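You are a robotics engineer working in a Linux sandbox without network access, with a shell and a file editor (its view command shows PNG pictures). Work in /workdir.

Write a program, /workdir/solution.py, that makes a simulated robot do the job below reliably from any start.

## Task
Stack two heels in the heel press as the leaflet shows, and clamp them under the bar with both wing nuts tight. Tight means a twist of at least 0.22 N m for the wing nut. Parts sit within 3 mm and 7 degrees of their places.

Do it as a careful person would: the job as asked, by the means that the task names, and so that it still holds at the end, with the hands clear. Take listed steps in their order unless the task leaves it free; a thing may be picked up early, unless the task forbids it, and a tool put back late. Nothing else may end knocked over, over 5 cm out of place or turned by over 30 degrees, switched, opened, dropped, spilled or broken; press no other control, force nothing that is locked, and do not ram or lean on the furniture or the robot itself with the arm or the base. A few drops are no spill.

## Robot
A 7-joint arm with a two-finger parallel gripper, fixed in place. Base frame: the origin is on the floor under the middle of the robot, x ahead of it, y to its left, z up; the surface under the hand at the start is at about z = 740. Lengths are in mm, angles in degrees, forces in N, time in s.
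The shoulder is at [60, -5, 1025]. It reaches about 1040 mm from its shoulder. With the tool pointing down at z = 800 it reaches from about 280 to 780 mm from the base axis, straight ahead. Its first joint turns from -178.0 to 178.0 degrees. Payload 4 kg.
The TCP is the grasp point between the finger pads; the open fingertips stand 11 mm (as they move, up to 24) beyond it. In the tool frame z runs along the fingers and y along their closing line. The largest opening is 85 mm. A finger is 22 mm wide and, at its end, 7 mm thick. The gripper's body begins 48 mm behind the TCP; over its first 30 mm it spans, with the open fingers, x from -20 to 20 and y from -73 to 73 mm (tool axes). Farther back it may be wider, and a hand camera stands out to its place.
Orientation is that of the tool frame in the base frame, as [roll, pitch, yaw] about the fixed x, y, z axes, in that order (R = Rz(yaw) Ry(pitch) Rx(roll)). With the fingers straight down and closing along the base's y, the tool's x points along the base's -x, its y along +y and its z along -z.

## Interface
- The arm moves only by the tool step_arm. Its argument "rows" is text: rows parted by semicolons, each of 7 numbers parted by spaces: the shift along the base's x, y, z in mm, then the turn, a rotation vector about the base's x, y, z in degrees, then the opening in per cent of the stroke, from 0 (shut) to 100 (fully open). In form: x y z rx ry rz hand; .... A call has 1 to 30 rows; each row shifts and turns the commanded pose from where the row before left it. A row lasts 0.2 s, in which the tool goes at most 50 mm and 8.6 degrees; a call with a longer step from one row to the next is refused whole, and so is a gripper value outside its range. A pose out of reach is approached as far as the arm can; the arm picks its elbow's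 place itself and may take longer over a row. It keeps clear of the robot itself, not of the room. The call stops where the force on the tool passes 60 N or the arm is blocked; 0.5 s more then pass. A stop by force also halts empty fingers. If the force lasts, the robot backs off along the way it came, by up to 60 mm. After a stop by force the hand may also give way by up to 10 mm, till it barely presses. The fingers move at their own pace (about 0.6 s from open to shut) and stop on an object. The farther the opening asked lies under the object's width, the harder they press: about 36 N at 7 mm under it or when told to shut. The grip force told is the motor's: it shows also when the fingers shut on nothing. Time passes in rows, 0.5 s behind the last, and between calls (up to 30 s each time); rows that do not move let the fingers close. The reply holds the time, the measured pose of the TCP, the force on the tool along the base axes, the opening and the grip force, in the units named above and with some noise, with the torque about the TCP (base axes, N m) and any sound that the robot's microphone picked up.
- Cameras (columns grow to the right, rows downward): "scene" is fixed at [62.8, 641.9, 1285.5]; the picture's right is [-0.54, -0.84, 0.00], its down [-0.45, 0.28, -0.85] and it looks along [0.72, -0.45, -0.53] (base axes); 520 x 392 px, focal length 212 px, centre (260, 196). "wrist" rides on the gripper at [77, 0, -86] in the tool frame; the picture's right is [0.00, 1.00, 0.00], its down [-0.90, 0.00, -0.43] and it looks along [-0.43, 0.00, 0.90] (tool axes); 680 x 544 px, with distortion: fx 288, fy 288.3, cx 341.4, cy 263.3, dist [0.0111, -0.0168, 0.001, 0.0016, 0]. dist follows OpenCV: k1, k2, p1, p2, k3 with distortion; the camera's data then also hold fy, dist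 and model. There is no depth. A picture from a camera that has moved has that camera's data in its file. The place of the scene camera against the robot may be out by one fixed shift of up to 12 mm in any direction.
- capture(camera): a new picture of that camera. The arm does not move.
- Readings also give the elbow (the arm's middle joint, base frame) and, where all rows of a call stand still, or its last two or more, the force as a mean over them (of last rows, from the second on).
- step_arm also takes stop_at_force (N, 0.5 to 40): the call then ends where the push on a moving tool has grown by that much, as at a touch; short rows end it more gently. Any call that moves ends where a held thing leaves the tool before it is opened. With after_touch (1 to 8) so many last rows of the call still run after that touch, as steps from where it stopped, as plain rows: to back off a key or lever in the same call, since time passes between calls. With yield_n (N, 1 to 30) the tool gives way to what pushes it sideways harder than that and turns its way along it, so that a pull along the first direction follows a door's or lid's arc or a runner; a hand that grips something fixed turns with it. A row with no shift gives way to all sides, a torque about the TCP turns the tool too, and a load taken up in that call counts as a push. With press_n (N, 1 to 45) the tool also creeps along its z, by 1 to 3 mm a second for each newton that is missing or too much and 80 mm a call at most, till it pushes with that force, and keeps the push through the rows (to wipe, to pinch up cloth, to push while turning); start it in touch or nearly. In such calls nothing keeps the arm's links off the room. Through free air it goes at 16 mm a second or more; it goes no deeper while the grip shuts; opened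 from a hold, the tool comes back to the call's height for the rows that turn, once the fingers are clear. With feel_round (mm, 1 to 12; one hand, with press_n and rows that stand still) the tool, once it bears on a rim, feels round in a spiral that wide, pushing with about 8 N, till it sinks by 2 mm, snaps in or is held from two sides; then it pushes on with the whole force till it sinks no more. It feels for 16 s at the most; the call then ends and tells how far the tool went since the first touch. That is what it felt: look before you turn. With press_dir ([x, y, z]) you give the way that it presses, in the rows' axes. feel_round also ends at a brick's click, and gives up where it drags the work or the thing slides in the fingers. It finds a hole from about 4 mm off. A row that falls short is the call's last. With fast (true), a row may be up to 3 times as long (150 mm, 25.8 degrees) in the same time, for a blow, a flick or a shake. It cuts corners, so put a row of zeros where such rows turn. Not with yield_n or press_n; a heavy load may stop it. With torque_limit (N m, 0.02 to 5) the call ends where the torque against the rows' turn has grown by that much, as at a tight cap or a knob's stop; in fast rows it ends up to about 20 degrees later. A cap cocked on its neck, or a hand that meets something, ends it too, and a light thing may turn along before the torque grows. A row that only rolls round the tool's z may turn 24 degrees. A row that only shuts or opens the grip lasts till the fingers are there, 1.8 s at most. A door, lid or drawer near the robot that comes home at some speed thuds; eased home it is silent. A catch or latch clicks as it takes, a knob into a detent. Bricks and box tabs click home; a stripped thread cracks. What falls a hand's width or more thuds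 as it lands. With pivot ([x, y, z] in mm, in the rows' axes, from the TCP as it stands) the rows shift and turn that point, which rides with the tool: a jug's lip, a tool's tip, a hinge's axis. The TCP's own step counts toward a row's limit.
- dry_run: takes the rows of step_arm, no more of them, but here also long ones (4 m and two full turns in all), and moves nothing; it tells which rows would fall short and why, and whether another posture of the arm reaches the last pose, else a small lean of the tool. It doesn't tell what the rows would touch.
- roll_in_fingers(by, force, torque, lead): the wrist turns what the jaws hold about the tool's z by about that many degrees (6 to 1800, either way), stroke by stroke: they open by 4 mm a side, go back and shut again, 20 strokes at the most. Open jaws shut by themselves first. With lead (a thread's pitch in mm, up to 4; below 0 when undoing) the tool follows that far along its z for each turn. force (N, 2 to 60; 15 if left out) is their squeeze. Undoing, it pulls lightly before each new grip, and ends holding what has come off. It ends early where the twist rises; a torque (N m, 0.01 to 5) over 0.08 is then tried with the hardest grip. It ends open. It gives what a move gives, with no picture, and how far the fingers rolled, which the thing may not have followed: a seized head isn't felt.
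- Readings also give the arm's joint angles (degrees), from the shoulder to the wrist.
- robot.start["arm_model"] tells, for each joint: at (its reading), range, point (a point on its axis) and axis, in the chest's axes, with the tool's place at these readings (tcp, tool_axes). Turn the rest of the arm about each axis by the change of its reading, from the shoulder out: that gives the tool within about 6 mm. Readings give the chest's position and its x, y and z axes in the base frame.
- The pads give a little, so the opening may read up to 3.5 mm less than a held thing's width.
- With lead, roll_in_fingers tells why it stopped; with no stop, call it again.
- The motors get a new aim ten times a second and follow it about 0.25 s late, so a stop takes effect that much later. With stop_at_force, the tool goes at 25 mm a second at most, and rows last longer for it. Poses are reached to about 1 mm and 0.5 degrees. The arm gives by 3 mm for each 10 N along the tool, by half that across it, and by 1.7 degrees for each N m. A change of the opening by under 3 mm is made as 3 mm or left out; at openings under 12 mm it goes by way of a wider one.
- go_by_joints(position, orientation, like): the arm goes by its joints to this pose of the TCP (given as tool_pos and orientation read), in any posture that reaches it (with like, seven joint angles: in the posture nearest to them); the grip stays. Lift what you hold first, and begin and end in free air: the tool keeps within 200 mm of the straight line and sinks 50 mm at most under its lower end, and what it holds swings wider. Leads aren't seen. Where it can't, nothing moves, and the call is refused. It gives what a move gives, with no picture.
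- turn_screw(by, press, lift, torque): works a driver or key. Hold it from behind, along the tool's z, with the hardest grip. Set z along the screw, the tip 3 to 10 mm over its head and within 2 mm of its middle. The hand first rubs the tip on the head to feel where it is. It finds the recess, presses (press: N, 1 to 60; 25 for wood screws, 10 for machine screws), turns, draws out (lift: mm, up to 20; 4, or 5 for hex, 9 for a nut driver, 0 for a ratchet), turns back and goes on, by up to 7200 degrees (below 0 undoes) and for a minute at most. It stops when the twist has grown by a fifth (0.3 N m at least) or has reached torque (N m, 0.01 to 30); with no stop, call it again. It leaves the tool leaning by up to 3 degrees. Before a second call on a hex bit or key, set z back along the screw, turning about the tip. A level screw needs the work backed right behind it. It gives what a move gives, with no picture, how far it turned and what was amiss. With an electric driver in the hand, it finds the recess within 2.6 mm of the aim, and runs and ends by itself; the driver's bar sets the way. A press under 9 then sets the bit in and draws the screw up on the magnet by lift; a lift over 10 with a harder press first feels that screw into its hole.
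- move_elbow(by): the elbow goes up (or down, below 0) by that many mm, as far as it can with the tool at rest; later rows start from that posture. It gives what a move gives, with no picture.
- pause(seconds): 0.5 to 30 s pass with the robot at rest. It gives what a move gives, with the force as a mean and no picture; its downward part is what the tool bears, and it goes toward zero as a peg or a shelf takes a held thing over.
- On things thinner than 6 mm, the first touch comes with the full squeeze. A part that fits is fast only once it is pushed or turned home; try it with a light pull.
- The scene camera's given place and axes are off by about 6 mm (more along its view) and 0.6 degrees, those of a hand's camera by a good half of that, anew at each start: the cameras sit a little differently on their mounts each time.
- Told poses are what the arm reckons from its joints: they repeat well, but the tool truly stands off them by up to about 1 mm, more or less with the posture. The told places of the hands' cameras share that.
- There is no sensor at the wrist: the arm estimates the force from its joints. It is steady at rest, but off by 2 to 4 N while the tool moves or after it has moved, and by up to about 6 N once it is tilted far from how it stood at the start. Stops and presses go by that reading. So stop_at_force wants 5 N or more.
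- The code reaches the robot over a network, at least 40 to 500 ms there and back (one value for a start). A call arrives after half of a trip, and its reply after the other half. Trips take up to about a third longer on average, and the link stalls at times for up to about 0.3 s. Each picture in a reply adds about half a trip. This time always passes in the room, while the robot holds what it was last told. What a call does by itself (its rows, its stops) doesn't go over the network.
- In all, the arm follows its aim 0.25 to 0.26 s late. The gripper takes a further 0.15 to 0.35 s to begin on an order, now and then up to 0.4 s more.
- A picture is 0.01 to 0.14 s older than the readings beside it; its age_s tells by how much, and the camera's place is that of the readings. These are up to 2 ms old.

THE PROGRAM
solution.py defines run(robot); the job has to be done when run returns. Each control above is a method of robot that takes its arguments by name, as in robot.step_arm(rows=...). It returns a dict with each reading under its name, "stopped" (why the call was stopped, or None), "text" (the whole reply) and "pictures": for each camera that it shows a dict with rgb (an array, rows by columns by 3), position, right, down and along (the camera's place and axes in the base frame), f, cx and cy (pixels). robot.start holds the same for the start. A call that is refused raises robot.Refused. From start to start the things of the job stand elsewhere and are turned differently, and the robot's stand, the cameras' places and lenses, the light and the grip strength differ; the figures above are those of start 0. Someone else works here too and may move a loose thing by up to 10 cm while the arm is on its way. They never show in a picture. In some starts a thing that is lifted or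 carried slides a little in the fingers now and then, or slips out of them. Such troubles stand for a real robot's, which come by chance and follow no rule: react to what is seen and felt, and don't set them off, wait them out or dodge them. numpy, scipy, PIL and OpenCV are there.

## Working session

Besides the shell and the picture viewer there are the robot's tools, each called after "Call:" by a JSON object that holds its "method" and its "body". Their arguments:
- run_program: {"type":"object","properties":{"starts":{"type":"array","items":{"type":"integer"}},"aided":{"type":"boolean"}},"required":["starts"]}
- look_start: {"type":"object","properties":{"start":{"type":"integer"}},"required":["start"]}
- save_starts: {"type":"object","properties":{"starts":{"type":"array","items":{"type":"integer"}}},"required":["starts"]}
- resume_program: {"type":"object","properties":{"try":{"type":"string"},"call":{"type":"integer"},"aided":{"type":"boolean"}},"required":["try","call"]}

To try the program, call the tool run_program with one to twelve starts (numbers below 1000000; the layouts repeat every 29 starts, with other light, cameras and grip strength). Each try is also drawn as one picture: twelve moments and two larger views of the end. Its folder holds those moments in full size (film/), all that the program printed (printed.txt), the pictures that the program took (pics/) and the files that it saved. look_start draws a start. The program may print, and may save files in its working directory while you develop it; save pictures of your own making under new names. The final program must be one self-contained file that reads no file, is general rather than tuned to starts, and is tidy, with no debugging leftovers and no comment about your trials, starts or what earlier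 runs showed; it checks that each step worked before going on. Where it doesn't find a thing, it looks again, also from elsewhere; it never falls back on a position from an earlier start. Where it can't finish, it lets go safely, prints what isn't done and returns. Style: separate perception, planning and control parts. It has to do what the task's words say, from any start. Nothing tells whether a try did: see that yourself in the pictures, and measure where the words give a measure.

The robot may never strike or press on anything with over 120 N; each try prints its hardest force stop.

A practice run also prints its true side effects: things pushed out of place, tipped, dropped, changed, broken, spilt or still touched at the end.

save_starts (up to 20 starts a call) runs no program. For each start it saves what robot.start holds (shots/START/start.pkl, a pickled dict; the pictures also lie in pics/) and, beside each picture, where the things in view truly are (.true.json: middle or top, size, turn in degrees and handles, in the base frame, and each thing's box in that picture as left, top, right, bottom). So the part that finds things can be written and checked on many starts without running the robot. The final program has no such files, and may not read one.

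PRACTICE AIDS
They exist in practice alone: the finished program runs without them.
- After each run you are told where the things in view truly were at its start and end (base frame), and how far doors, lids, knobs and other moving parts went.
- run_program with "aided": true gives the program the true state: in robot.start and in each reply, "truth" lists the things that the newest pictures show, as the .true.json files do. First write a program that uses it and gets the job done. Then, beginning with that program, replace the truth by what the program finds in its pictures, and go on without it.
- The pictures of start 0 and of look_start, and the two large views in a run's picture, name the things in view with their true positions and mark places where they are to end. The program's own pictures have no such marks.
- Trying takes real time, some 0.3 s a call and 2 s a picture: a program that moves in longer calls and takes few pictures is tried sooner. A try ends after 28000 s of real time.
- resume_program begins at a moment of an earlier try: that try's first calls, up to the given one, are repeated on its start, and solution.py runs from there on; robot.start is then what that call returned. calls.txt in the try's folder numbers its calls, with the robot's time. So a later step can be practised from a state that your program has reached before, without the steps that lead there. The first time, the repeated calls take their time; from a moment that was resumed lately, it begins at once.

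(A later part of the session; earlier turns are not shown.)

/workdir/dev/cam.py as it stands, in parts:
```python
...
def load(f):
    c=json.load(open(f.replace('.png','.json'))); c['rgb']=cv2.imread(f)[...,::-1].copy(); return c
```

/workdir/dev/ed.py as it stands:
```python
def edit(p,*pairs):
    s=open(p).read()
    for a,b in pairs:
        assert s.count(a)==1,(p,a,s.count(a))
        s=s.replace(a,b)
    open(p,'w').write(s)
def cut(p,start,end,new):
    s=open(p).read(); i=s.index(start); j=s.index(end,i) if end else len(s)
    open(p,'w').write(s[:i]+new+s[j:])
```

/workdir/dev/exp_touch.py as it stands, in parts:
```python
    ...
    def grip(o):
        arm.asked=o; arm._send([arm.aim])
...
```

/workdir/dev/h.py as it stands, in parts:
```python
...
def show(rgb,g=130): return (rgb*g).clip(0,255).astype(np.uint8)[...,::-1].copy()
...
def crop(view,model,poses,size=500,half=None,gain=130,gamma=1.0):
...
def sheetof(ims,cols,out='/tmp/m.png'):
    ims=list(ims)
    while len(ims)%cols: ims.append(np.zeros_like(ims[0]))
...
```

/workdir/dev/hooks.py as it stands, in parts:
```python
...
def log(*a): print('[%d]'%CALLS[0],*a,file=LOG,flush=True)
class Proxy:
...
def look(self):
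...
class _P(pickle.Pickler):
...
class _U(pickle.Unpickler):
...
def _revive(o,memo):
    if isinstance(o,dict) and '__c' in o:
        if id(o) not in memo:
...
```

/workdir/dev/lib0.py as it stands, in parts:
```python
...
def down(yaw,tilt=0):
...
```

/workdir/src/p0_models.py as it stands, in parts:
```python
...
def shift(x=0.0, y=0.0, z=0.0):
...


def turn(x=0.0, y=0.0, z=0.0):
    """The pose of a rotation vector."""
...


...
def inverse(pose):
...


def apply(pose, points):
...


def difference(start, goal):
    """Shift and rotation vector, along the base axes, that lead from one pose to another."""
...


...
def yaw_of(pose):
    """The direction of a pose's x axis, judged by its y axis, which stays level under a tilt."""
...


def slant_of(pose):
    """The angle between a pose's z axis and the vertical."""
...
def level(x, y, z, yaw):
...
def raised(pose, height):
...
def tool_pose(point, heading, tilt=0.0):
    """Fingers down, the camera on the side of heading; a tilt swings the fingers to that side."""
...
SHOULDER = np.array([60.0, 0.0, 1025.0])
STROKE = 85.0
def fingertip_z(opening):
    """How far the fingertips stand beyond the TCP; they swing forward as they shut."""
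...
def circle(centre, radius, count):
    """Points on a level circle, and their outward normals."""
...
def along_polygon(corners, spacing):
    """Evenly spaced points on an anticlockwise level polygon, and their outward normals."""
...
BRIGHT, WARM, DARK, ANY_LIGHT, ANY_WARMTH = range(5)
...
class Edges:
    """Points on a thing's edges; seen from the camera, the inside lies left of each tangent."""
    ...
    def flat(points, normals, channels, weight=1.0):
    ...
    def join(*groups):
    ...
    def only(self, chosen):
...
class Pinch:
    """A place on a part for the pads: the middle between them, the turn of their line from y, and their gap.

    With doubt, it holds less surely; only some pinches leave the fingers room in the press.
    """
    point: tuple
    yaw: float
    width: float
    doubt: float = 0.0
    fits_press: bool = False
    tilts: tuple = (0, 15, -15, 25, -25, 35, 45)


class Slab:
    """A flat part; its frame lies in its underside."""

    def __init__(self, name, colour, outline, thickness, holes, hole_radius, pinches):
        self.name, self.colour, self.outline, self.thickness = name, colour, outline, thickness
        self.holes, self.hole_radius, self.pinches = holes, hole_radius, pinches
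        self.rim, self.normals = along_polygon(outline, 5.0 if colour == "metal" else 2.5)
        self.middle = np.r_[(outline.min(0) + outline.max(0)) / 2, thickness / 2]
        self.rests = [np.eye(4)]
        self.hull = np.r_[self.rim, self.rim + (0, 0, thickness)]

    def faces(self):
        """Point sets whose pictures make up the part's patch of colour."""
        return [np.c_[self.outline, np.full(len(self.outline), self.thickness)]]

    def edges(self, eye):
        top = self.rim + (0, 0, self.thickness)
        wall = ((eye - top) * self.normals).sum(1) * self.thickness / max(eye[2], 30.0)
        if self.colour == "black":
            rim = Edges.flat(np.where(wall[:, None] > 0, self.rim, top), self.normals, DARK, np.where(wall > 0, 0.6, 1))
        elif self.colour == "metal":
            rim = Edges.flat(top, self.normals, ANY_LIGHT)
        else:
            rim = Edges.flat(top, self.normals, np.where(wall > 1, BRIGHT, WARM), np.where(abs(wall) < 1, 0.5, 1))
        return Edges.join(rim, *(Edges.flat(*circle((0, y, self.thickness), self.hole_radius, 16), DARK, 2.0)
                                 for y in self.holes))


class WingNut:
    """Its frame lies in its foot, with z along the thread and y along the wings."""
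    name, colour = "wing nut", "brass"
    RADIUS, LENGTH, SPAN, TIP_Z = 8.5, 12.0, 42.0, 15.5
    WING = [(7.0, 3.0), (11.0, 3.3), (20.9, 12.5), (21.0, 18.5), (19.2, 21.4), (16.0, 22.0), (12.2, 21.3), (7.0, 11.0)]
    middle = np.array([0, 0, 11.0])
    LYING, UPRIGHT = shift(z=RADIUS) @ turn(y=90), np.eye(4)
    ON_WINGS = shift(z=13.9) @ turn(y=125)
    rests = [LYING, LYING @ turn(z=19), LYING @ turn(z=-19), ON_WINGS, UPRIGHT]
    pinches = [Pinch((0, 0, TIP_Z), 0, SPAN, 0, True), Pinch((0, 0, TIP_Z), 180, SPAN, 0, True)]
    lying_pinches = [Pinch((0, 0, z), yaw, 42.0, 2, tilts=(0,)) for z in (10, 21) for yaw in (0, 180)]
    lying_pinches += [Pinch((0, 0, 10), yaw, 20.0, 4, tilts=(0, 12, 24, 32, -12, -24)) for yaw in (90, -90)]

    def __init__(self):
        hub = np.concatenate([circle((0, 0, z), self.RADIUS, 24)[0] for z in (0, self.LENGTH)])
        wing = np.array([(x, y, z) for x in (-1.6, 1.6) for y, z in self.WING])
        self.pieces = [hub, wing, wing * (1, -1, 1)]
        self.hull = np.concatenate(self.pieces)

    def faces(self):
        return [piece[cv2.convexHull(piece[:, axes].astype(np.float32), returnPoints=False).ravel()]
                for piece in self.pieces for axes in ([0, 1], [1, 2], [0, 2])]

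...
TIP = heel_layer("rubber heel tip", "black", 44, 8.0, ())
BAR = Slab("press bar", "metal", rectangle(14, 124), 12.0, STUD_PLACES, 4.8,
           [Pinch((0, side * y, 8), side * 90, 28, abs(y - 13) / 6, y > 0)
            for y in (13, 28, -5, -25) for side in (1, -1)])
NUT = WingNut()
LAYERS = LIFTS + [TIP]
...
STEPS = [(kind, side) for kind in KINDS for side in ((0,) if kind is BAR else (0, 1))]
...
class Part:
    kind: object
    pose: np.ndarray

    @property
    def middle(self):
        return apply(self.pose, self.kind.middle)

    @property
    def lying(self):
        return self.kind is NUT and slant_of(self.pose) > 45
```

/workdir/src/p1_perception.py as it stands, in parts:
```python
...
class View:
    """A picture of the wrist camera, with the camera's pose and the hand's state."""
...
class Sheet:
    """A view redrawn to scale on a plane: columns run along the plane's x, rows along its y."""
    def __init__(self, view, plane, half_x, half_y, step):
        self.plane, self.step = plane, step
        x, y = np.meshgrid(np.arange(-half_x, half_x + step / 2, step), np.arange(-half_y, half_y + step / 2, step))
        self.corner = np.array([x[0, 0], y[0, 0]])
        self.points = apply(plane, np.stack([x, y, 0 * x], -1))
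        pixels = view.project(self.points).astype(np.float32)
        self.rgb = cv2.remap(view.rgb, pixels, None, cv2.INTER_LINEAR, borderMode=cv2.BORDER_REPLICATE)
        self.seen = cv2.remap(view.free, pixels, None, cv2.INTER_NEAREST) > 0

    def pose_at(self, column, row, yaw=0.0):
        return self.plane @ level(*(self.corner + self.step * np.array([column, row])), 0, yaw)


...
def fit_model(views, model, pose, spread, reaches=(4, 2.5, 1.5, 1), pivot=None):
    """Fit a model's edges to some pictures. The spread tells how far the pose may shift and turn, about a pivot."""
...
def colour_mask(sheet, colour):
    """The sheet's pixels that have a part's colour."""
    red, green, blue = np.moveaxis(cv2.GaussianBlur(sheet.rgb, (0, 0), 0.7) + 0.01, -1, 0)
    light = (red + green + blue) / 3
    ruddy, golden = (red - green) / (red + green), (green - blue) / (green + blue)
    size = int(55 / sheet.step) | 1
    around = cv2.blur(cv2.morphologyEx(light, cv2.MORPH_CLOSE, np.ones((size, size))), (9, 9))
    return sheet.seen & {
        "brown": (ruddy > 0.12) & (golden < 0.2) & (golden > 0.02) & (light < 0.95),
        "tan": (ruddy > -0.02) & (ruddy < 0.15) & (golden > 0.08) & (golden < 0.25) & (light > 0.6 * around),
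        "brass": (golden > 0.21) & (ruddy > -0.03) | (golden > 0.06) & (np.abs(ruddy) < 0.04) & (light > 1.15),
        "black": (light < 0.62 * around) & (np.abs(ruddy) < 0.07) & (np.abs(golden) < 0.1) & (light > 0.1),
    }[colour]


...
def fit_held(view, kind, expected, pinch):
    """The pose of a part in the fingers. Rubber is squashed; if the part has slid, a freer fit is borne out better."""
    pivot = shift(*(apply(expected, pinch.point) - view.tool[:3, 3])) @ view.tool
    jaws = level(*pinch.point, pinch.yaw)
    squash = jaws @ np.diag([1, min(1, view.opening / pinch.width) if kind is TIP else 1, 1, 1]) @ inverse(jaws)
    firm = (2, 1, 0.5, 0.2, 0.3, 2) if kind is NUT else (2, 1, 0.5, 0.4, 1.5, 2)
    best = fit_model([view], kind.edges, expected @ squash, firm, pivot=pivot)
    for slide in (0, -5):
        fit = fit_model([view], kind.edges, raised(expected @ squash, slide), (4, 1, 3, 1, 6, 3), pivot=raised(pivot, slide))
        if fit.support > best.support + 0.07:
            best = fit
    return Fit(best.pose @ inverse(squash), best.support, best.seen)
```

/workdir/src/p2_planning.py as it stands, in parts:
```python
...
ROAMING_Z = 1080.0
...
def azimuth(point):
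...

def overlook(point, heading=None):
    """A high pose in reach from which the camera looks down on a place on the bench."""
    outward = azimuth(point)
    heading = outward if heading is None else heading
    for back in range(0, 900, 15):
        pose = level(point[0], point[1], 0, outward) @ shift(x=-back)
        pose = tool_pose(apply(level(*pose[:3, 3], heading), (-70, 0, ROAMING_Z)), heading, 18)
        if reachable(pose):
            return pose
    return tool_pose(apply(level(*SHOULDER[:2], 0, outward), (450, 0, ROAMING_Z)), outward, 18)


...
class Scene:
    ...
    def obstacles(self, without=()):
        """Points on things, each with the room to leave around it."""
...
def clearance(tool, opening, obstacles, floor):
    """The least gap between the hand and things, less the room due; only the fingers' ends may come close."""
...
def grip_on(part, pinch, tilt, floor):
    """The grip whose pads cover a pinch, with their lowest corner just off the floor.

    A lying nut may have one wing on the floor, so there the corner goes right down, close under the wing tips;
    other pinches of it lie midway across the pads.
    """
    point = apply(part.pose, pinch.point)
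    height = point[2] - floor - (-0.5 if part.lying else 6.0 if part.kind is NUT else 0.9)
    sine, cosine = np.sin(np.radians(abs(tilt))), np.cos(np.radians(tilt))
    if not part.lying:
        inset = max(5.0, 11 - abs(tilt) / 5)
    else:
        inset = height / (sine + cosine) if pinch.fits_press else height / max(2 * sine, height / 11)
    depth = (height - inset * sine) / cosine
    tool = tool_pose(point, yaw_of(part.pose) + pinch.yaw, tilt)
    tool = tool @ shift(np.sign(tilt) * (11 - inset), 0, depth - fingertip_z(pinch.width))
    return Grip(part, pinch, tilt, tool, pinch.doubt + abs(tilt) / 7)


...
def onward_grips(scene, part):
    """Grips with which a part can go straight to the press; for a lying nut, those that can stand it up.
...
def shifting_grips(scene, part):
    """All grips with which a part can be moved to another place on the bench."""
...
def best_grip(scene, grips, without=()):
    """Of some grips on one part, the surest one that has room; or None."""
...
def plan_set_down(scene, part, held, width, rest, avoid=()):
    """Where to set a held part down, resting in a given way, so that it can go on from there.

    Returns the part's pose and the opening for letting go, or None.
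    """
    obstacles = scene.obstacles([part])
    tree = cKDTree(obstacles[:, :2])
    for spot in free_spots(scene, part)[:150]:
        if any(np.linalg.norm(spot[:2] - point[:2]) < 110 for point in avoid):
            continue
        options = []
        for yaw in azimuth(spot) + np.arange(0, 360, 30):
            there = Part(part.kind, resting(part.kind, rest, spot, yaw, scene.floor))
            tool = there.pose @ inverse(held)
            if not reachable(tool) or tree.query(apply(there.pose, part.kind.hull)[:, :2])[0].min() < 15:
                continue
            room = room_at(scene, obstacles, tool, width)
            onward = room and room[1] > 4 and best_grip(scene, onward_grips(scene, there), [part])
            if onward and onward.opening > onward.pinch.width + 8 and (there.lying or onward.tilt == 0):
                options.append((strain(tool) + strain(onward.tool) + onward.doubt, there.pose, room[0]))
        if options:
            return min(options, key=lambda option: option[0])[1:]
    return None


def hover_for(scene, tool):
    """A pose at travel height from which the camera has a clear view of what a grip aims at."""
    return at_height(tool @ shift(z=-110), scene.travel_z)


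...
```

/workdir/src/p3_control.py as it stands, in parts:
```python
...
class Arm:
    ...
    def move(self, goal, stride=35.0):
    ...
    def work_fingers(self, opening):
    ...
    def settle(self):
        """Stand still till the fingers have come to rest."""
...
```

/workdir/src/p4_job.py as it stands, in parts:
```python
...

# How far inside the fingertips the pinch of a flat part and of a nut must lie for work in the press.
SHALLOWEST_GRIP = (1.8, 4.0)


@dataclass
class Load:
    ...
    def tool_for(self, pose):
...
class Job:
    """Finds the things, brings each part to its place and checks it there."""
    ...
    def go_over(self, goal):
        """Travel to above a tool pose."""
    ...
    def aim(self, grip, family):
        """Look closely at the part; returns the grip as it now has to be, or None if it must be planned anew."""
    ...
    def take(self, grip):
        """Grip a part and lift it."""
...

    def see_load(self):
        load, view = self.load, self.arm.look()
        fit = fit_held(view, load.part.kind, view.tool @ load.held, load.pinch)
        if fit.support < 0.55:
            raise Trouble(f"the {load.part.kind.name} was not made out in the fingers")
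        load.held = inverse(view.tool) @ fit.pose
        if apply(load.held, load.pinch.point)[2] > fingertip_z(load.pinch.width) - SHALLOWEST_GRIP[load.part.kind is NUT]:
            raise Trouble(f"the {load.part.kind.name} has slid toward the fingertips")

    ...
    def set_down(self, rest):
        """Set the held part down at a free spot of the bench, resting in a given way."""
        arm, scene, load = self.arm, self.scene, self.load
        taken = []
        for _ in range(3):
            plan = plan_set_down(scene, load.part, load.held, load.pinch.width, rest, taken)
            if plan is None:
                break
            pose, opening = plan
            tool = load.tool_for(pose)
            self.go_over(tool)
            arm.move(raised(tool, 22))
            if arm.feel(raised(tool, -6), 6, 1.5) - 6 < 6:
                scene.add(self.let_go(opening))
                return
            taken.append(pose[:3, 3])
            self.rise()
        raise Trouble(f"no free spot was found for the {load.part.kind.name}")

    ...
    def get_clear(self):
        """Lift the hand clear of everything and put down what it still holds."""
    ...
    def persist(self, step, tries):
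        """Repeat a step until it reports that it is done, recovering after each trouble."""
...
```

View /tmp/m.png

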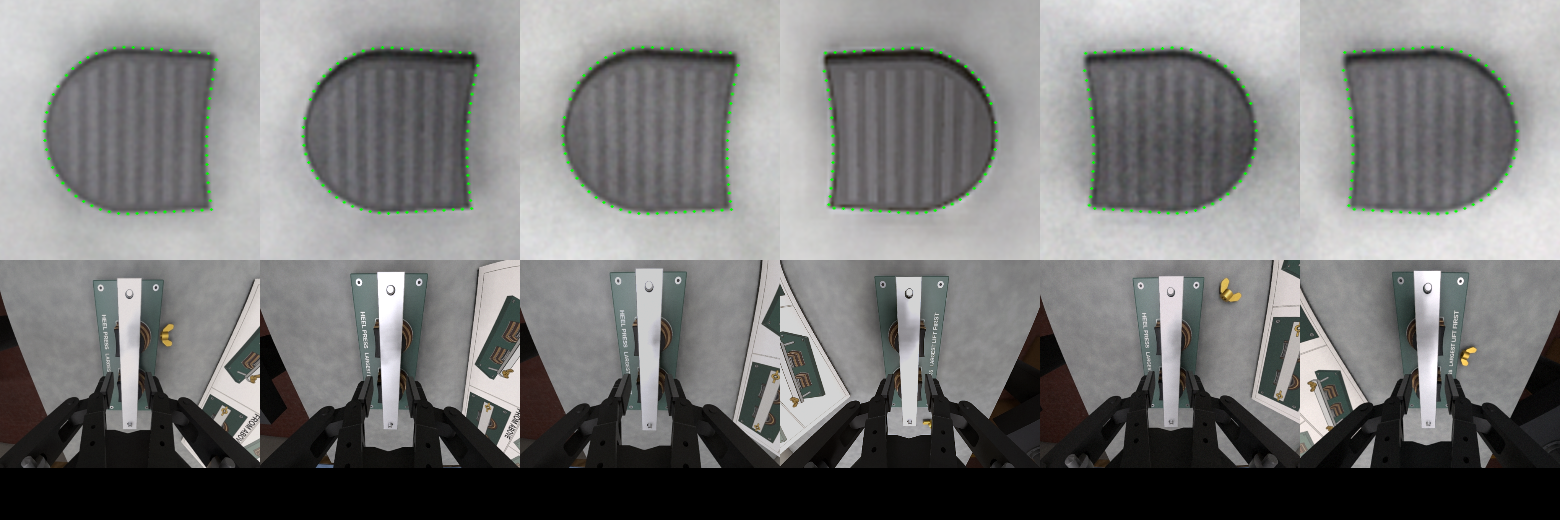

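```bash
cd /workdir
python3 - <<'E'
exec(open('dev/ed.py').read())
edit('src/p2_planning.py',
('def overlook(point, heading=None):','def overlook(point, heading=None, height=ROAMING_Z):'),
('(-70, 0, ROAMING_Z)), heading, 18)','(-70, 0, height)), heading, 18)'),
('''def hover_for(scene, tool):''','''def viewpoints(scene, point):
    """Poses from which the camera sees a place closely and from different sides."""
    frame = level(*point, azimuth(point))
    poses = [overlook(apply(frame, (x, y, 0)), azimuth(point), scene.travel_z + 60)
             for x, y in ((30, 95), (30, -95), (-110, -70), (-110, 70))]
    return [pose for pose in poses if clearance(pose, STROKE, scene.obstacles(), scene.floor) > 5]


def hover_for(scene, tool):'''),
('''            onward = room and room[1] > 4 and best_grip(scene, onward_grips(scene, there), [part])
            if onward and onward.opening > onward.pinch.width + 8 and (there.lying or onward.tilt == 0):
''','''            plain = [grip for grip in onward_grips(scene, there) if there.lying or grip.tilt == 0]
            onward = room and room[1] > 4 and best_grip(scene, plain, [part])
            if onward and onward.opening > onward.pinch.width + 8:
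'''))
edit('src/p4_job.py',
('''        load.held = inverse(view.tool) @ fit.pose
        if apply(load.held, load.pinch.point)[2] > fingertip_z(load.pinch.width) - SHALLOWEST_GRIP[load.part.kind is NUT]:
            raise''','''        seen, pinch = inverse(view.tool) @ fit.pose, shift(*load.pinch.point)
        moved = difference(load.held @ pinch, seen @ pinch)
        if load.part.kind not in LAYERS or np.linalg.norm(moved[:3]) > 2.2 or np.linalg.norm(moved[3:]) > 3:
            load.held = seen
        if moved[2] > 3.5:
            raise'''),
('''    def see_load(self):
''','''    def see_load(self):
        """Check how the part sits in the fingers. A heel's layer was measured better on the bench, unless it has slid."""
'''),
('''
# How far inside the fingertips the pinch of a flat part and of a nut must lie for work in the press.
SHALLOWEST_GRIP = (1.8, 4.0)
''',''),
('''        for _ in range(3):
            self.go_over(load.tool_for(place))
            self.see_load()
            tool = load.tool_for(place)
            arm.move(raised(tool, entry + 5))''','''        for aside in (0, 1.3, -1.3):
            self.go_over(load.tool_for(place))
            self.see_load()
            tool = load.tool_for(place) @ shift(aside)
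            arm.move(raised(tool, entry + 5))'''))
E
cat > dev/exp_drop.py <<'E'
def run(robot):
    robot=Proxy(robot); job=Job(robot); rng=np.random.default_rng(int(abs(robot.start['tool_pos'][0]*10+robot.start['tool_pos'][1])))
    try:
        job.persist(job.get_bearings,2); sc,arm=job.scene,job.arm
        n=int(rng.choice([1,2,3,4,5,6,7,8,9,10]))
        for k,s in STEPS[:n]: job.persist(functools.partial(job.advance,k,s),5)
        for colour in ('brown','tan','black','brass','metal'):
            ps=[p for p in sc.loose if p.kind.colour==colour]
            g=next(filter(None,(best_grip(sc,shifting_grips(sc,p)) for p in ps)),None)
            if g is None or g.tilt>25: continue
            try:
                g=job.aim(g,shifting_grips); job.take(g)
                others=[p for p in sc.loose if p.kind in LAYERS and p.kind.colour in('brown','tan') and np.linalg.norm(p.middle[:2]-SHOULDER[:2])<680]
                if others and rng.random()<0.25: pt=others[rng.integers(len(others))].middle+np.r_[rng.normal(0,18,2),0]
                else: pt=apply(sc.press,(rng.uniform(-55,40),rng.uniform(-125,125),0))
                job.go_over(tool_pose((pt[0],pt[1],sc.travel_z),azimuth(pt)+rng.uniform(-100,100)))
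                arm.work_fingers(min(85,g.pinch.width+12)); job.load=None; arm.settle()
                arm.move(raised(arm.aim,60))
                V=[];TR=[]
                for pose in [overlook(pt)]+viewpoints(sc,pt):
                    job.go_over(pose); V.append(arm.look().saved); TR.append(arm.reply.get('truth'))
                arm.settle(); TR.append(arm.reply.get('truth'))
                _P(open('drop_%s.pkl'%colour,'wb')).dump(dict(scene=sc,kind=g.part.kind,pt=pt,views=V,truth=TR))
            except Trouble as e: log('skip',e); job.load=None; job.get_clear()
    except Exception: log(traceback.format_exc()); print(traceback.format_exc()[-500:])
E
dev/build.sh dev/hooks.py dev/exp_drop.py
```

```text
(no output)
```

Call:
{"method": "run_program", "body": {"starts": [13,14,15,16,17,18], "aided": true}}

```text
start 13: the program ran to its end; ended at 402 s after 205 calls; force stops 0; side effects: none; picture: runs/027_start13/film.png
truly, at the start (base frame, mm): largest heel lift middle [674.0, 155.0, 744.0], turned -84.0 degrees; large heel lift middle [587.0, -407.0, 744.0], turned -83.0 degrees; medium heel lift middle [858.0, 276.0, 744.0], turned -25.0 degrees; small heel lift middle [643.0, -305.0, 744.0], turned -141.0 degrees; rubber heel tip middle [573.0, 90.0, 744.0], turned 158.0 degrees; largest heel lift middle [732.0, -348.0, 744.0], turned -57.0 degrees; large heel lift middle [525.0, 278.0, 744.0], turned 148.0 degrees; medium heel lift middle [767.0, -191.0, 744.0], turned 177.0 degrees; small heel lift middle [567.0, 185.0, 744.0], turned 40.0 degrees; rubber heel tip middle [490.0, -227.0, 744.0], turned 10.0 degrees; press bar middle [564.0, -212.0, 746.0], turned 95.0 degrees; wing nut middle [608.0, 319.0, 748.0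], turned -20.0 degrees; wing nut middle [483.0, -315.0, 748.0], turned -179.0 degrees
truly, at the end (base frame, mm): largest heel lift middle [687.0, -4.0, 760.0], turned -90.0 degrees; large heel lift middle [684.0, -4.0, 769.0], turned -88.0 degrees; small heel lift middle [644.0, -308.0, 744.0], turned -141.0 degrees; rubber heel tip middle [675.0, -426.0, 744.0], turned -86.0 degrees; largest heel lift middle [687.0, -97.0, 760.0], turned -89.0 degrees; large heel lift middle [525.0, 278.0, 744.0], turned 148.0 degrees; medium heel lift middle [597.0, -130.0, 752.0], turned 41.0 degrees; small heel lift middle [625.0, -90.0, 760.0], turned 48.0 degrees; rubber heel tip middle [490.0, -227.0, 744.0], turned 10.0 degrees; press bar middle [671.0, -360.0, 746.0], turned -143.0 degrees; wing nut middle [706.0, -56.0, 767.0], turned -6.0 degrees; heel leaflet middle [956.0, -153.0, 873.0], turned -86.0 degrees
Trouble: the fingers did not shut on the largest heel lift as they should.

start 14: the program ran to its end; ended at 421 s after 223 calls; force stops 0; side effects: none; picture: runs/027_start14/film.png
truly, at the start (base frame, mm): largest heel lift middle [700.0, 269.0, 744.0], turned 121.0 degrees; large heel lift middle [512.0, -393.0, 744.0], turned 9.0 degrees; medium heel lift middle [669.0, 93.0, 744.0], turned 126.0 degrees; small heel lift middle [680.0, -127.0, 744.0], turned -114.0 degrees; rubber heel tip middle [417.0, 265.0, 744.0], turned 98.0 degrees; largest heel lift middle [535.0, -286.0, 744.0], turned -106.0 degrees; large heel lift middle [590.0, 257.0, 744.0], turned -86.0 degrees; medium heel lift middle [402.0, -291.0, 744.0], turned -7.0 degrees; small heel lift middle [425.0, 374.0, 744.0], turned 64.0 degrees;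 rubber heel tip middle [631.0, -228.0, 744.0], turned -125.0 degrees; press bar middle [463.0, 87.0, 746.0], turned -93.0 degrees; wing nut middle [453.0, -81.0, 748.0], turned -101.0 degrees; wing nut middle [683.0, -32.0, 748.0], turned -119.0 degrees
truly, at the end (base frame, mm): largest heel lift middle [587.0, -46.0, 760.0], turned -90.0 degrees; large heel lift middle [585.0, -46.0, 769.0], turned -90.0 degrees; medium heel lift middle [583.0, 46.0, 778.0], turned -90.0 degrees; small heel lift middle [581.0, 46.0, 787.0], turned -90.0 degrees; rubber heel tip middle [417.0, 265.0, 744.0], turned 98.0 degrees; largest heel lift middle [587.0, 46.0, 760.0], turned -90.0 degrees; large heel lift middle [585.0, 46.0, 769.0], turned -90.0 degrees; medium heel lift middle [583.0, -46.0, 778.0], turned -90.0 degrees; small heel lift middle [417.0, 86.0, 744.0], turned -66.0 degrees; rubber heel tip middle [485.0, 83.0, 753.0], turned -68.0 degrees; press bar middle [463.0, 87.0, 746.0], turned -93.0 degrees; wing nut middle [447.0, -82.0, 747.0], turned -102.0 degrees; wing nut middle [733.0, -110.0, 748.0], turned -32.0 degrees; heel leaflet middle [849.0, -70.0, 873.0], turned -83.0 degrees
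Trouble: the fingers did not shut on the largest heel lift as they should.

start 15: the program ran to its end; ended at 541 s after 229 calls; force stops 0; side effects: none; picture: runs/027_start15/film.png
truly, at the start (base frame, mm): largest heel lift middle [495.0, 321.0, 744.0], turned 166.0 degrees; large heel lift middle [512.0, -324.0, 744.0], turned 101.0 degrees; medium heel lift middle [780.0, 282.0, 744.0], turned 136.0 degrees; small heel lift middle [677.0, -318.0, 744.0], turned -6.0 degrees; rubber heel tip middle [540.0, 158.0, 744.0], turned -140.0 degrees; largest heel lift middle [680.0, -237.0, 744.0], turned -70.0 degrees; large heel lift middle [687.0, 136.0, 744.0], turned 166.0 degrees; medium heel lift middle [501.0, -208.0, 744.0], turned -145.0 degrees; small heel lift middle [679.0, 266.0, 744.0], turned -134.0 degrees; rubber heel tip middle [436.0, -107.0, 744.0], turned -90.0 degrees; press bar middle [493.0, -23.0, 746.0], turned -92.0 degrees; wing nut middle [726.0, 16.0, 748.0], turned -137.0 degrees; wing nut middle [740.0, -116.0, 748.0], turned 30.0 degrees
truly, at the end (base frame, mm): largest heel lift middle [637.0, -97.0, 760.0], turned -92.0 degrees; large heel lift middle [634.0, -97.0, 769.0], turned -92.0 degrees; medium heel lift middle [632.0, -97.0, 778.0], turned -93.0 degrees; small heel lift middle [630.0, -97.0, 787.0], turned 88.0 degrees; rubber heel tip middle [723.0, -29.0, 744.0], turned 81.0 degrees; largest heel lift middle [636.0, -3.0, 760.0], turned -90.0 degrees; large heel lift middle [635.0, -4.0, 769.0], turned -89.0 degrees; medium heel lift middle [633.0, -4.0, 778.0], turned -91.0 degrees; small heel lift middle [630.0, -4.0, 787.0], turned -93.0 degrees; rubber heel tip middle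 [436.0, -107.0, 744.0], turned -90.0 degrees; press bar middle [613.0, -52.0, 762.0], turned -4.0 degrees; wing nut middle [725.0, 16.0, 748.0], turned -139.0 degrees; wing nut middle [740.0, -116.0, 748.0], turned 30.0 degrees
Trouble: the arm did not get through (stopped in row 14: the held thing left the tool; the commanded pose is now the measured one).

start 16: the program ran to its end; ended at 362 s after 167 calls; force stops 0; side effects: none; picture: runs/027_start16/film.png
truly, at the start (base frame, mm): largest heel lift middle [578.0, 223.0, 744.0], turned -143.0 degrees; large heel lift middle [397.0, -222.0, 744.0], turned -141.0 degrees; medium heel lift middle [673.0, 224.0, 744.0], turned 103.0 degrees; small heel lift middle [762.0, -355.0, 744.0], turned 125.0 degrees; rubber heel tip middle [547.0, 305.0, 744.0], turned 95.0 degrees; largest heel lift middle [634.0, -276.0, 744.0], turned -58.0 degrees; large heel lift middle [434.0, 189.0, 744.0], turned -1.0 degrees; medium heel lift middle [420.0, -343.0, 744.0], turned -167.0 degrees; small heel lift middle [755.0, 317.0, 744.0], turned -118.0 degrees; rubber heel tip middle [556.0, -395.0, 744.0], turned 41.0 degrees; press bar middle [415.0, -30.0, 746.0], turned -89.0 degrees; wing nut middle [688.0, 71.0, 748.0], turned -65.0 degrees; wing nut middle [499.0, 107.0, 748.0], turned 36.0 degrees; heel leaflet middle [840.0, -16.0, 873.0], turned -87.0 degrees
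truly, at the end (base frame, mm):

start 17: the program ran to its end; ended at 315 s after 156 calls; force stops 0; side effects: none; picture: runs/027_start17/film.png
truly, at the start (base frame, mm): largest heel lift middle [539.0, 264.0, 744.0], turned 106.0 degrees; large heel lift middle [667.0, -343.0, 744.0], turned -176.0 degrees; medium heel lift middle [887.0, 222.0, 744.0], turned 31.0 degrees; small heel lift middle [481.0, -90.0, 744.0], turned 147.0 degrees; rubber heel tip middle [659.0, 284.0, 744.0], turned 121.0 degrees; largest heel lift middle [694.0, -213.0, 744.0], turned -72.0 degrees; large heel lift middle [773.0, 228.0, 744.0], turned 8.0 degrees; medium heel lift middle [526.0, -216.0, 744.0], turned 154.0 degrees; small heel lift middle [608.0, 395.0, 744.0], turned 44.0 degrees; rubber heel tip middle [648.0, -135.0, 744.0], turned 96.0 degrees; press bar middle [547.0, 50.0, 746.0], turned -90.0 degrees; wing nut middle [606.0, 40.0, 748.0], turned -45.0 degrees; wing nut middle [761.0, 146.0, 748.0], turned -81.0 degrees
truly, at the end (base frame, mm): largest heel lift middle [687.0, 3.0, 760.0], turned -90.0 degrees; large heel lift middle [685.0, 4.0, 769.0], turned -86.0 degrees; medium heel lift middle [887.0, 222.0, 744.0], turned 31.0 degrees; small heel lift middle [480.0, -91.0, 744.0], turned 147.0 degrees; rubber heel tip middle [659.0, 284.0, 744.0], turned 121.0 degrees; largest heel lift middle [687.0, 97.0, 760.0], turned -87.0 degrees; large heel lift middle [685.0, 97.0, 769.0], turned -87.0 degrees; medium heel lift middle [526.0, -216.0, 744.0], turned 155.0 degrees; small heel lift middle [500.0, -39.0, 763.0], turned 22.0 degrees; rubber heel tip middle [533.0, -222.0, 753.0], turned 34.0 degrees; press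 bar middle [653.0, 38.0, 770.0], turned -171.0 degrees; wing nut middle [606.0, 40.0, 748.0], turned -45.0 degrees; wing nut middle [761.0, 146.0, 748.0], turned -81.0 degrees

start 18: the program ran to its end; ended at 379 s after 201 calls; force stops 0; side effects: none; picture: runs/027_start18/film.png
truly, at the start (base frame, mm): largest heel lift middle [360.0, 418.0, 744.0], turned -78.0 degrees; large heel lift middle [597.0, 52.0, 744.0], turned 33.0 degrees; medium heel lift middle [122.0, 360.0, 744.0], turned -138.0 degrees; small heel lift middle [475.0, 102.0, 744.0], turned -120.0 degrees; rubber heel tip middle [199.0, 287.0, 744.0], turned -38.0 degrees; largest heel lift middle [738.0, 87.0, 744.0], turned -45.0 degrees; large heel lift middle [315.0, 594.0, 744.0], turned -105.0 degrees; medium heel lift middle [701.0, -18.0, 744.0], turned 141.0 degrees; small heel lift middle [234.0, 432.0, 744.0], turned -150.0 degrees; rubber heel tip middle [817.0, 22.0, 744.0], turned -38.0 degrees; press bar middle [343.0, 265.0, 746.0], turned -56.0 degrees; wing nut middle [502.0, 361.0, 748.0], turned 9.0 degrees; wing nut middle [509.0, 20.0, 748.0], turned -102.0 degrees; marking pen middle [-33.0, 547.0, 821.0], turned 135.0 degrees; right jig template middle [89.0, 677.0, 769.0], turned 45.0 degrees
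truly, at the end (base frame, mm): largest heel lift middle [489.0, 271.0, 760.0], turned -45.0 degrees; large heel lift middle [552.0, 204.0, 769.0], turned -45.0 degrees; medium heel lift middle [570.0, 128.0, 760.0], turned -44.0 degrees; small heel lift middle [563.0, 318.0, 744.0], turned -1.0 degrees; rubber heel tip middle [199.0, 287.0, 744.0], turned -38.0 degrees; largest heel lift middle [554.0, 205.0, 760.0], turned -45.0 degrees; large heel lift middle [487.0, 270.0, 769.0], turned -45.0 degrees; medium heel lift middle [486.0, 268.0, 778.0], turned -45.0 degrees; small heel lift middle [234.0, 432.0, 744.0], turned -150.0 degrees; rubber heel tip middle [862.0, 55.0, 744.0], turned -41.0 degrees; press bar middle [422.0, 233.0, 769.0], turned -114.0 degrees; wing nut middle [515.0, 186.0, 767.0], turned -23.0 degrees; wing nut middle [509.0, 20.0, 748.0], turned -102.0 degrees
```

```bash
cd /workdir; cat >> dev/h.py <<'E'
def drop(f):
    d=_revive(_U(open(f,'rb')).load(),{}); d['V']=[View(*v) for v in d['views']]
    T=[t for tr in d['truth'] if tr for t in (tr['things'] if isinstance(tr,dict) else tr) if t['name']==d['kind'].name]
    known=[p.middle for p in d['scene'].loose+d['scene'].placed if p.kind is d['kind']]
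    T=[t for t in T if all(np.linalg.norm(t['centre']-m)>7 for m in known)]
    d['true']=T[-1] if T else None; return d
E
python3 - <<'E'
exec(open('/workdir/dev/h.py').read())
ims=[]
for f in sorted(glob.glob('runs/027_*/drop_*.pkl')):
    d=drop(f); t=d['true']; print(f[14:],len(d['V']),t and (apply(inverse(d['scene'].press),t['centre']).round(),t['tilt']),'miss %.0f'%np.linalg.norm(t['centre'][:2]-d['pt'][:2]) if t else '')
    c=t['centre'] if t else d['pt']; s=Sheet(d['V'][1],level(*c,yaw_of(d['scene'].press)),*( (140,140,1.4) if d['kind'] is BAR else (70,70,0.7))); ims.append(show(s.rgb,140))
sheetof(ims,7)
E
```

```text
13/drop_black.pkl 5 (array([-131., -120.,    0.]), 0) miss 213
13/drop_brass.pkl 5 (array([29., -7., 11.]), 0) miss 69
13/drop_brown.pkl 5 (array([-81., -73.,  -4.]), 18) miss 127
13/drop_metal.pkl 5 (array([  -6., -311.,  -10.]), 0) miss 41
13/drop_tan.pkl 5 (array([-52., -39.,   4.]), 0) miss 7
14/drop_black.pkl 5 (array([-92.,  83.,  -3.]), 161) miss 42
14/drop_brass.pkl 5 (array([ 156., -110.,   -8.]), 90) miss 147
14/drop_tan.pkl 5 (array([-160.,   86.,  -12.]), 0) miss 204
15/drop_black.pkl 5 (array([ 97.,  22., -12.]), 0) miss 102
15/drop_metal.pkl 5 (array([-13.,  -1.,   6.]), 180) miss 36
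16/drop_black.pkl 5 None 
16/drop_brass.pkl 5 None 
16/drop_brown.pkl 5 (array([-42.,  -4.,   4.]), 0) miss 23
16/drop_metal.pkl 5 None 
16/drop_tan.pkl 5 None 
17/drop_black.pkl 5 (array([-148., -271.,   -4.]), 0) miss 16
17/drop_metal.pkl 5 (array([-26., -11.,  13.]), 50) miss 20
17/drop_tan.pkl 5 (array([-179.,  -87.,    6.]), 90) miss 44
18/drop_brass.pkl 5 (array([-31., -33.,  12.]), 0) miss 16
18/drop_brown.pkl 5 (array([ -34., -113.,    5.]), 180) miss 36
18/drop_metal.pkl 5 (array([-64.,  66.,  14.]), 87) miss 45
18/drop_tan.pkl 5 (array([ 96.,  26., -11.]), 0) miss 61
```

View /tmp/m.png

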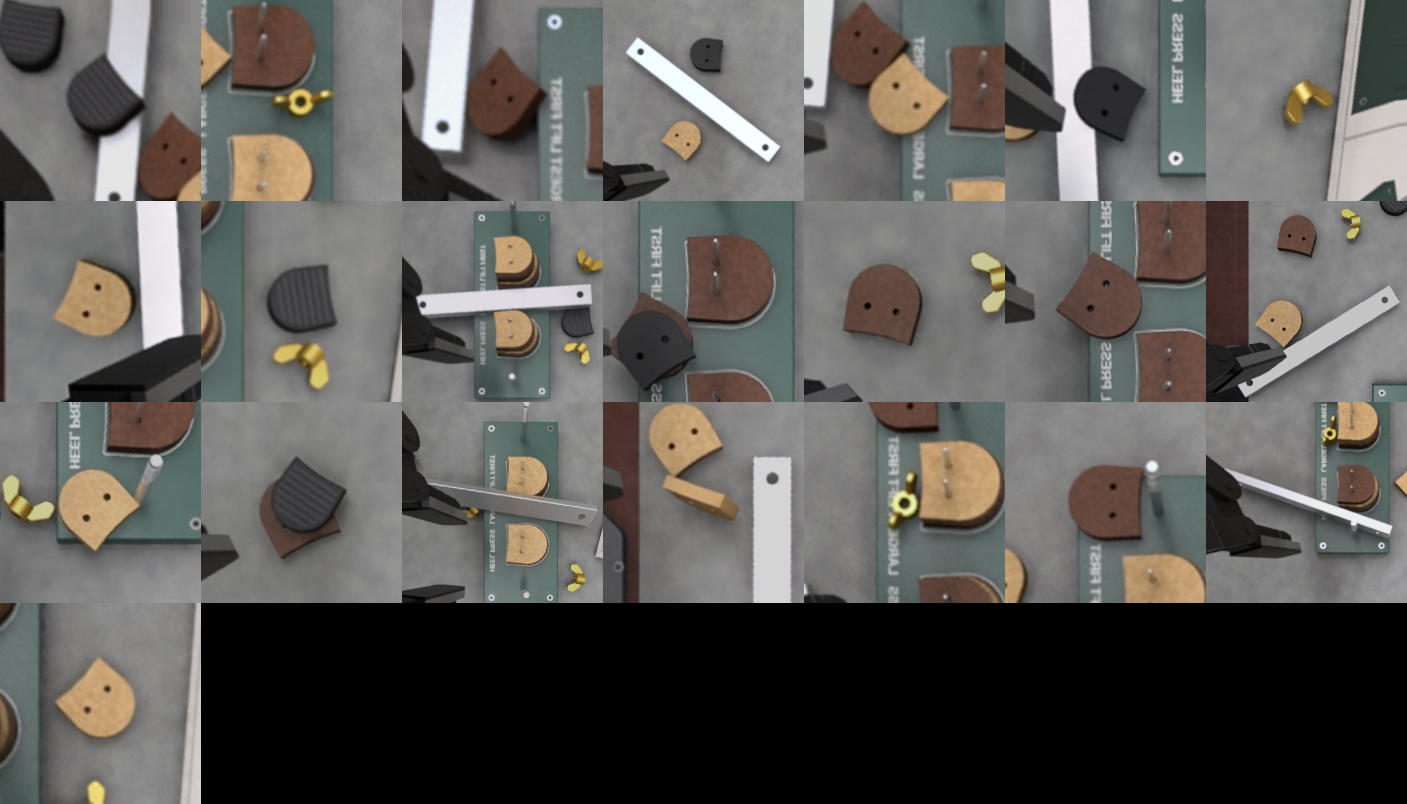

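```bash
cd /workdir
python3 - <<'E'
exec(open('dev/ed.py').read())
edit('src/p0_models.py',
('''    """A place on a part for the pads: the middle between them, the turn of their line from y, and their gap.

    With doubt, it holds less surely; only some pinches leave the fingers room in the press.
    """
''','''    """A place on a part for the pads: the middle between them, the turn of their line from y, and their gap.

    With doubt, it holds less surely; only some pinches leave the fingers room in the press.
    A roll of a quarter turn lays their line along the part's z.
    """
'''),
('''    tilts: tuple = (0, 15, -15, 25, -25, 35, 45)
''','''    tilts: tuple = (0, 15, -15, 25, -25, 35, 45)
    roll: float = 0.0

    @property
    def jaws(self):
        return level(*self.point, self.yaw) @ turn(x=self.roll)
'''),
('''        self.hull = np.r_[self.rim, self.rim + (0, 0, thickness)]
''','''        self.hull = np.r_[self.rim, self.rim + (0, 0, thickness)]
        self.flip = shift(z=thickness) @ turn(x=180)
        rim, normals = along_polygon(outline, len(self.rim) / (6 if colour == "metal" else 10))
        self.corners = Edges.join(*(Edges.flat(rim + (0, 0, z), normals, ANY_LIGHT) for z in (0, thickness)))
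        self.body = np.concatenate([rim - inset * normals + (0, 0, z) for inset, z in
                                    ((2, 1), (2, thickness - 1), (11, thickness / 2))])
'''),
('''                                 for y in self.holes))

''','''                                 for y in self.holes))

    def edges_askew(self, eye):
        """Edges for any attitude and background: those of the face toward the eye, and the far rim where the wall shows."""
        near = self.thickness * (eye[2] > self.thickness / 2)
        wall = ((eye - self.rim) * self.normals).sum(1) > 0.12 * abs(eye[2])
        outer = ANY_LIGHT if self.colour in ("black", "metal") else ANY_WARMTH
        holes = self.holes if abs(eye[2]) > 0.5 * np.linalg.norm(eye) else ()
        return Edges.join(
            Edges.flat(self.rim + (0, 0, near), self.normals, np.where(wall, ANY_LIGHT, outer), np.where(wall, 0.3, 1)),
            Edges.flat(self.rim + (0, 0, self.thickness - near), self.normals, outer).only(wall),
            *(Edges.flat(*circle((0, y, near), self.hole_radius, 16), ANY_LIGHT, 1.5) for y in holes))

'''),
('''        self.hull = np.concatenate(self.pieces)
''','''        self.hull = np.concatenate(self.pieces)
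        self.body = np.concatenate([0.82 * each[::2] + 0.18 * each.mean(0) for each in (hub, wing, wing[::-1], -wing * (1, 1, -1),
                                                                                        -wing[::-1] * (1, 1, -1))])
        self.edges_askew = self.edges
'''),
('''[Pinch((0, 0, 10), yaw, 20.0, 4, tilts=(0, 12, 24, 32, -12, -24)) for yaw in (90, -90)]''',
 '''[Pinch((0, 0, 10), 0, 20.0, 4, tilts=(0, 12, 24, 32, -12, -24), roll=roll) for roll in (90, -90)]'''),
('''    pose: np.ndarray

    @property
    def middle(self):''','''    pose: np.ndarray
    askew: bool = False  # It does not rest on the bench in a plain way.
    flipped: bool = False  # A heel tip whose ribs face away from its z axis.

    @property
    def middle(self):'''))
edit('src/p2_planning.py',('yaw_of(part.pose) + pinch.yaw, tilt)','yaw_of(part.pose @ pinch.jaws), tilt)'))
edit('src/p1_perception.py',
('''        self.plane, self.step = plane, step
''','''        self.plane, self.step, self.eye = plane, step, view.eye
'''),
('''    def pose_at(self, column''','''    def pixels(self, points):
        """The columns and rows at which points in space appear on a level sheet that is square with the base."""
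        rays = points - self.eye.astype(points.dtype)
        scale = float(self.plane[2, 3] - self.eye[2]) / self.step / rays[..., 2:]
        return rays[..., :2] * scale + ((self.eye[:2] - self.points[0, 0, :2]) / self.step).astype(points.dtype)

    def pose_at(self, column'''),
('''    }[colour]''','''        "metal": (np.abs(ruddy) < 0.04) & (np.abs(golden) < 0.06) & (light > 0.55),
    }[colour]'''),
('''    jaws = level(*pinch.point, pinch.yaw)
    squash = jaws @ np.diag([1, min(1, view.opening / pinch.width) if kind is TIP else 1, 1, 1]) @ inverse(jaws)
''','''    squash = pinch.jaws @ np.diag([1, min(1, view.opening / pinch.width) if kind is TIP else 1, 1, 1]) @ inverse(pinch.jaws)
'''))
open('src/p1_perception.py','a').write('''

def unexplained(sheet, colour, known):
    """The sheet's pixels of a colour; they count little where a known part of that colour is to be seen."""
    covered = np.zeros(sheet.seen.shape, np.uint8)
    for part in sorted(known, key=lambda part: part.middle[2]):
        outline = cv2.convexHull(sheet.pixels(apply(part.pose, part.kind.hull)).round().astype(np.int32))
        cv2.fillConvexPoly(covered, outline, int(part.kind.colour == colour))
    return np.float32(colour_mask(sheet, colour) * (1 - 0.6 * cv2.dilate(covered, np.ones((5, 5)))))


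class Clues:
    """What one view tells of a fallen part: where its colour is, and where steps run in each of eight directions."""

    def __init__(self, view, kind, plane, half, known):
        self.kind, self.sheet = kind, Sheet(view, plane, half, half, 1.25)
        self.colour = cv2.GaussianBlur(unexplained(self.sheet, kind.colour, known), (0, 0), 1.0)
        self.sheet.seen[[0, -1]] = self.sheet.seen[:, [0, -1]] = False
        rgb = cv2.GaussianBlur(np.sqrt(self.sheet.rgb), (0, 0), 0.8)
        gx, gy = (cv2.Sobel(rgb, -1, *order, scale=1 / 8) for order in ((1, 0), (0, 1)))
        steps = []
        for angle in (np.arange(8) + 0.5) * np.pi / 8:
            across, along = (np.linalg.norm(gx * float(np.sin(a)) - gy * float(np.cos(a)), axis=2) for a in (angle, angle + np.pi / 2))
            steps.append(np.clip((across - 1.5 * along) / 0.04, 0, 1))
        self.steps = {spread: np.array([cv2.GaussianBlur(cv2.dilate(step, np.ones((spread, spread))), (0, 0), spread / 3)
                                        for step in steps]) for spread in (7, 3)}

    def _cells(self, points):
        columns, rows = np.moveaxis((self.sheet.pixels(points) + 0.5).astype(np.int32).clip(0, len(self.colour) - 1), -1, 0)
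        return rows, columns

    def tally(self, body, corners, tangents, spread):
        """For many poses: how many of their inner points are seen and have the colour; how many edge points, and lie on steps."""
        cells = self._cells(body)
        counts = [self.sheet.seen[cells].mean(1), self.colour[cells].mean(1)]
        if self.kind is NUT:
            return np.array(counts + counts)
        ahead = self.sheet.pixels(corners + tangents) - self.sheet.pixels(corners)
        direction = np.floor(np.arctan2(ahead[..., 1], ahead[..., 0]) * (8 / np.pi)).astype(np.int32) % 8
        cells = self._cells(corners)
        seen = self.sheet.seen[cells]
        return np.array(counts + [seen.mean(1), (self.steps[spread][(direction, *cells)] * seen).mean(1)])


def fallen_guesses(views, kind, near, known, floor):
    """Poses near a point, in any attitude, that match all views; the best first.

    Many poses are drawn at random; the most promising ones then climb by ever smaller random changes.
    """
    reach = 110 if kind is BAR else 35
    clues = [Clues(view, kind, shift(near[0], near[1], floor + 20), reach + (150 if kind is BAR else 70), known) for view in views]
    rng = np.random.default_rng(0)
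    edges = TIP.corners if kind is NUT else kind.corners
    local = [np.float32(points) for points in (kind.body - kind.middle, edges.points - kind.middle, edges.tangents)]

    def rate(middles, turns, spread):
        body, corners, tangents = (points @ np.float32(turns.as_matrix()).transpose(0, 2, 1) for points in local)
        body, corners = (points + np.float32(middles)[:, None] for points in (body, corners))
        seen, coloured, traced, stepped = sum(clue.tally(body, corners, tangents, spread) for clue in clues)
        sunk = (floor - body[..., 2].min(1)).clip(0)
        return coloured / np.maximum(seen, 1.5) * (0.3 + stepped / np.maximum(traced, 1.5)) / 1.3 - sunk / 30

    count = 60000 if kind is BAR else 15000
    middles = np.r_[near[:2], floor] + np.c_[rng.uniform(-reach, reach, (count, 2)), 4 + rng.exponential(18, count).clip(0, 75)]
    leans = rng.normal(size=(count, 2)) * rng.choice([5, 20, 60], (count, 1)) * (1, 1)
    if kind is BAR:
        leans[:, 0] = rng.normal(0, 6, count)
    turns = Rotation.from_euler("yxz", np.c_[leans[:, ::-1], rng.uniform(0, 360, count)], degrees=True)
    best = np.argsort(-rate(middles, turns, 7))[:60]
    middles, turns = middles[best], turns[best]
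    brood = 30
    for size in np.geomspace(1, 0.08, 14):
        parents = np.repeat(np.arange(len(middles)), brood)
        change = size * rng.normal(size=(len(parents), 6)) * (np.arange(len(parents)) % brood > 0)[:, None]
        change *= ((4, 20, 5, 4, 30, 4) if kind is BAR else (5, 5, 5, 20, 20, 25)) * (rng.random(change.shape) < 0.6)
        middles = middles[parents] + turns[parents].apply(change[:, :3])
        turns = turns[parents] * Rotation.from_rotvec(change[:, 3:], degrees=True)
        scores = rate(middles, turns, 7 if size > 0.4 else 3).reshape(-1, brood)
        best = scores.argmax(1) + brood * np.arange(len(scores))
        middles, turns = middles[best], turns[best]
    return [(scores.max(1)[index], shift(*middles[index]) @ turn(*turns[index].as_rotvec(degrees=True)) @ shift(*-kind.middle))
            for index in np.argsort(-scores.max(1))]


def fit_fallen(views, kind, near, known, floor):
    """The part of a kind that lies near a point in any attitude, or None."""
    tried, best, best_merit = [], None, 0.0
    for score, guess in fallen_guesses(views, kind, near, known, floor):
        points = apply(guess, kind.hull)
        if len(tried) < 4 and score > 0.3 and all(cKDTree(other).query(points)[0].mean() > 1.5 for other in tried):
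            tried.append(points)
            pivot = guess @ shift(*kind.middle)
            fit = fit_model(views, kind.edges_askew, guess, (4, 4, 4, 10, 10, 10), (3, 2, 1.5, 1), pivot)
            if fit.support + score > best_merit:
                best, best_merit = fit, fit.support + score
    return best, best_merit
''')
E
cat > dev/t_fall.py <<'E'
exec(open('/workdir/dev/h.py').read())
ims=[]; fs=sorted(glob.glob(sys.argv[1]+'_*/drop_*.pkl'))
for f in fs:
    d=drop(f); t=d['true']; sc=d['scene']; k=d['kind']
    if not t: continue
    near=np.array(t['centre'])+np.r_[np.random.default_rng(1).uniform(-1,1,2)*(60 if k is BAR else 15),0]
    if k is BAR: near=d['pt']
    t0=time.time(); fit,m=fit_fallen(d['V'][1:],k,near,sc.loose+sc.placed,sc.floor)
    if fit is None: print(f[14:],'NONE'); continue
    print(f[14:-4],'err',(apply(fit.pose,k.middle)-t['centre']).round(1),'tilt %d/%d'%(slant_of(fit.pose),t['tilt']),'sup %.2f score %.2f seen %.2f'%(fit.support,m-fit.support,fit.seen),'%.0fs'%(time.time()-t0))
    ims.append(crop(d['V'][1],k.edges_askew,[fit.pose],240))
sheetof(ims,6)
E
python3 dev/t_fall.py runs/027
```

```text
13/drop_black err [-0.3  1.   0.1] tilt 3/0 sup 0.84 score 0.88 seen 0.77 2s
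13/drop_brass err [-1.   0.7 -0.5] tilt 0/0 sup 0.76 score 0.80 seen 0.56 1s
13/drop_brown err [-0.8  1.   0.4] tilt 17/18 sup 0.89 score 0.80 seen 1.00 2s
13/drop_metal err [ 0.2  1.6 -1.2] tilt 2/0 sup 0.74 score 0.96 seen 0.88 4s
13/drop_tan err [-0.8  0.9  0.5] tilt 1/0 sup 0.88 score 0.91 seen 1.00 2s
14/drop_black err [ 0.4 -0.2 -0.4] tilt 19/161 sup 0.97 score 0.96 seen 0.99 2s
14/drop_brass err [-0.3  0.1  0.4] tilt 91/90 sup 0.89 score 0.73 seen 0.55 1s
14/drop_tan err [ 0.2 -0.   0.6] tilt 0/0 sup 0.84 score 0.87 seen 0.81 2s
15/drop_black err [-1.2 -0.5  0.3] tilt 5/0 sup 0.95 score 0.92 seen 0.50 1s
15/drop_metal err [-0.3 -0.2 -1.2] tilt 0/180 sup 0.83 score 0.96 seen 0.70 4s
16/drop_brown err [0.3 0.8 0.7] tilt 1/0 sup 0.84 score 0.81 seen 1.00 2s
17/drop_black err [ 1.5 -0.6  0.2] tilt 2/0 sup 0.73 score 0.90 seen 1.00 2s
17/drop_metal err [2.7 0.1 0. ] tilt 51/50 sup 0.84 score 0.84 seen 0.73 4s
17/drop_tan err [ 0.5 -1.5  1.8] tilt 89/90 sup 0.85 score 0.54 seen 0.99 2s
18/drop_brass err [-0.4  0.5 -1. ] tilt 0/0 sup 0.87 score 0.74 seen 1.00 1s
18/drop_brown err [-0.2  0.8 -0.3] tilt 1/180 sup 0.93 score 0.83 seen 1.00 2s
18/drop_metal err [-4.5  1.3  0.2] tilt 76/87 sup 0.65 score 0.88 seen 0.83 4s
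18/drop_tan err [-0.4  0.6 -0.1] tilt 1/0 sup 0.91 score 0.89 seen 0.95 2s
```

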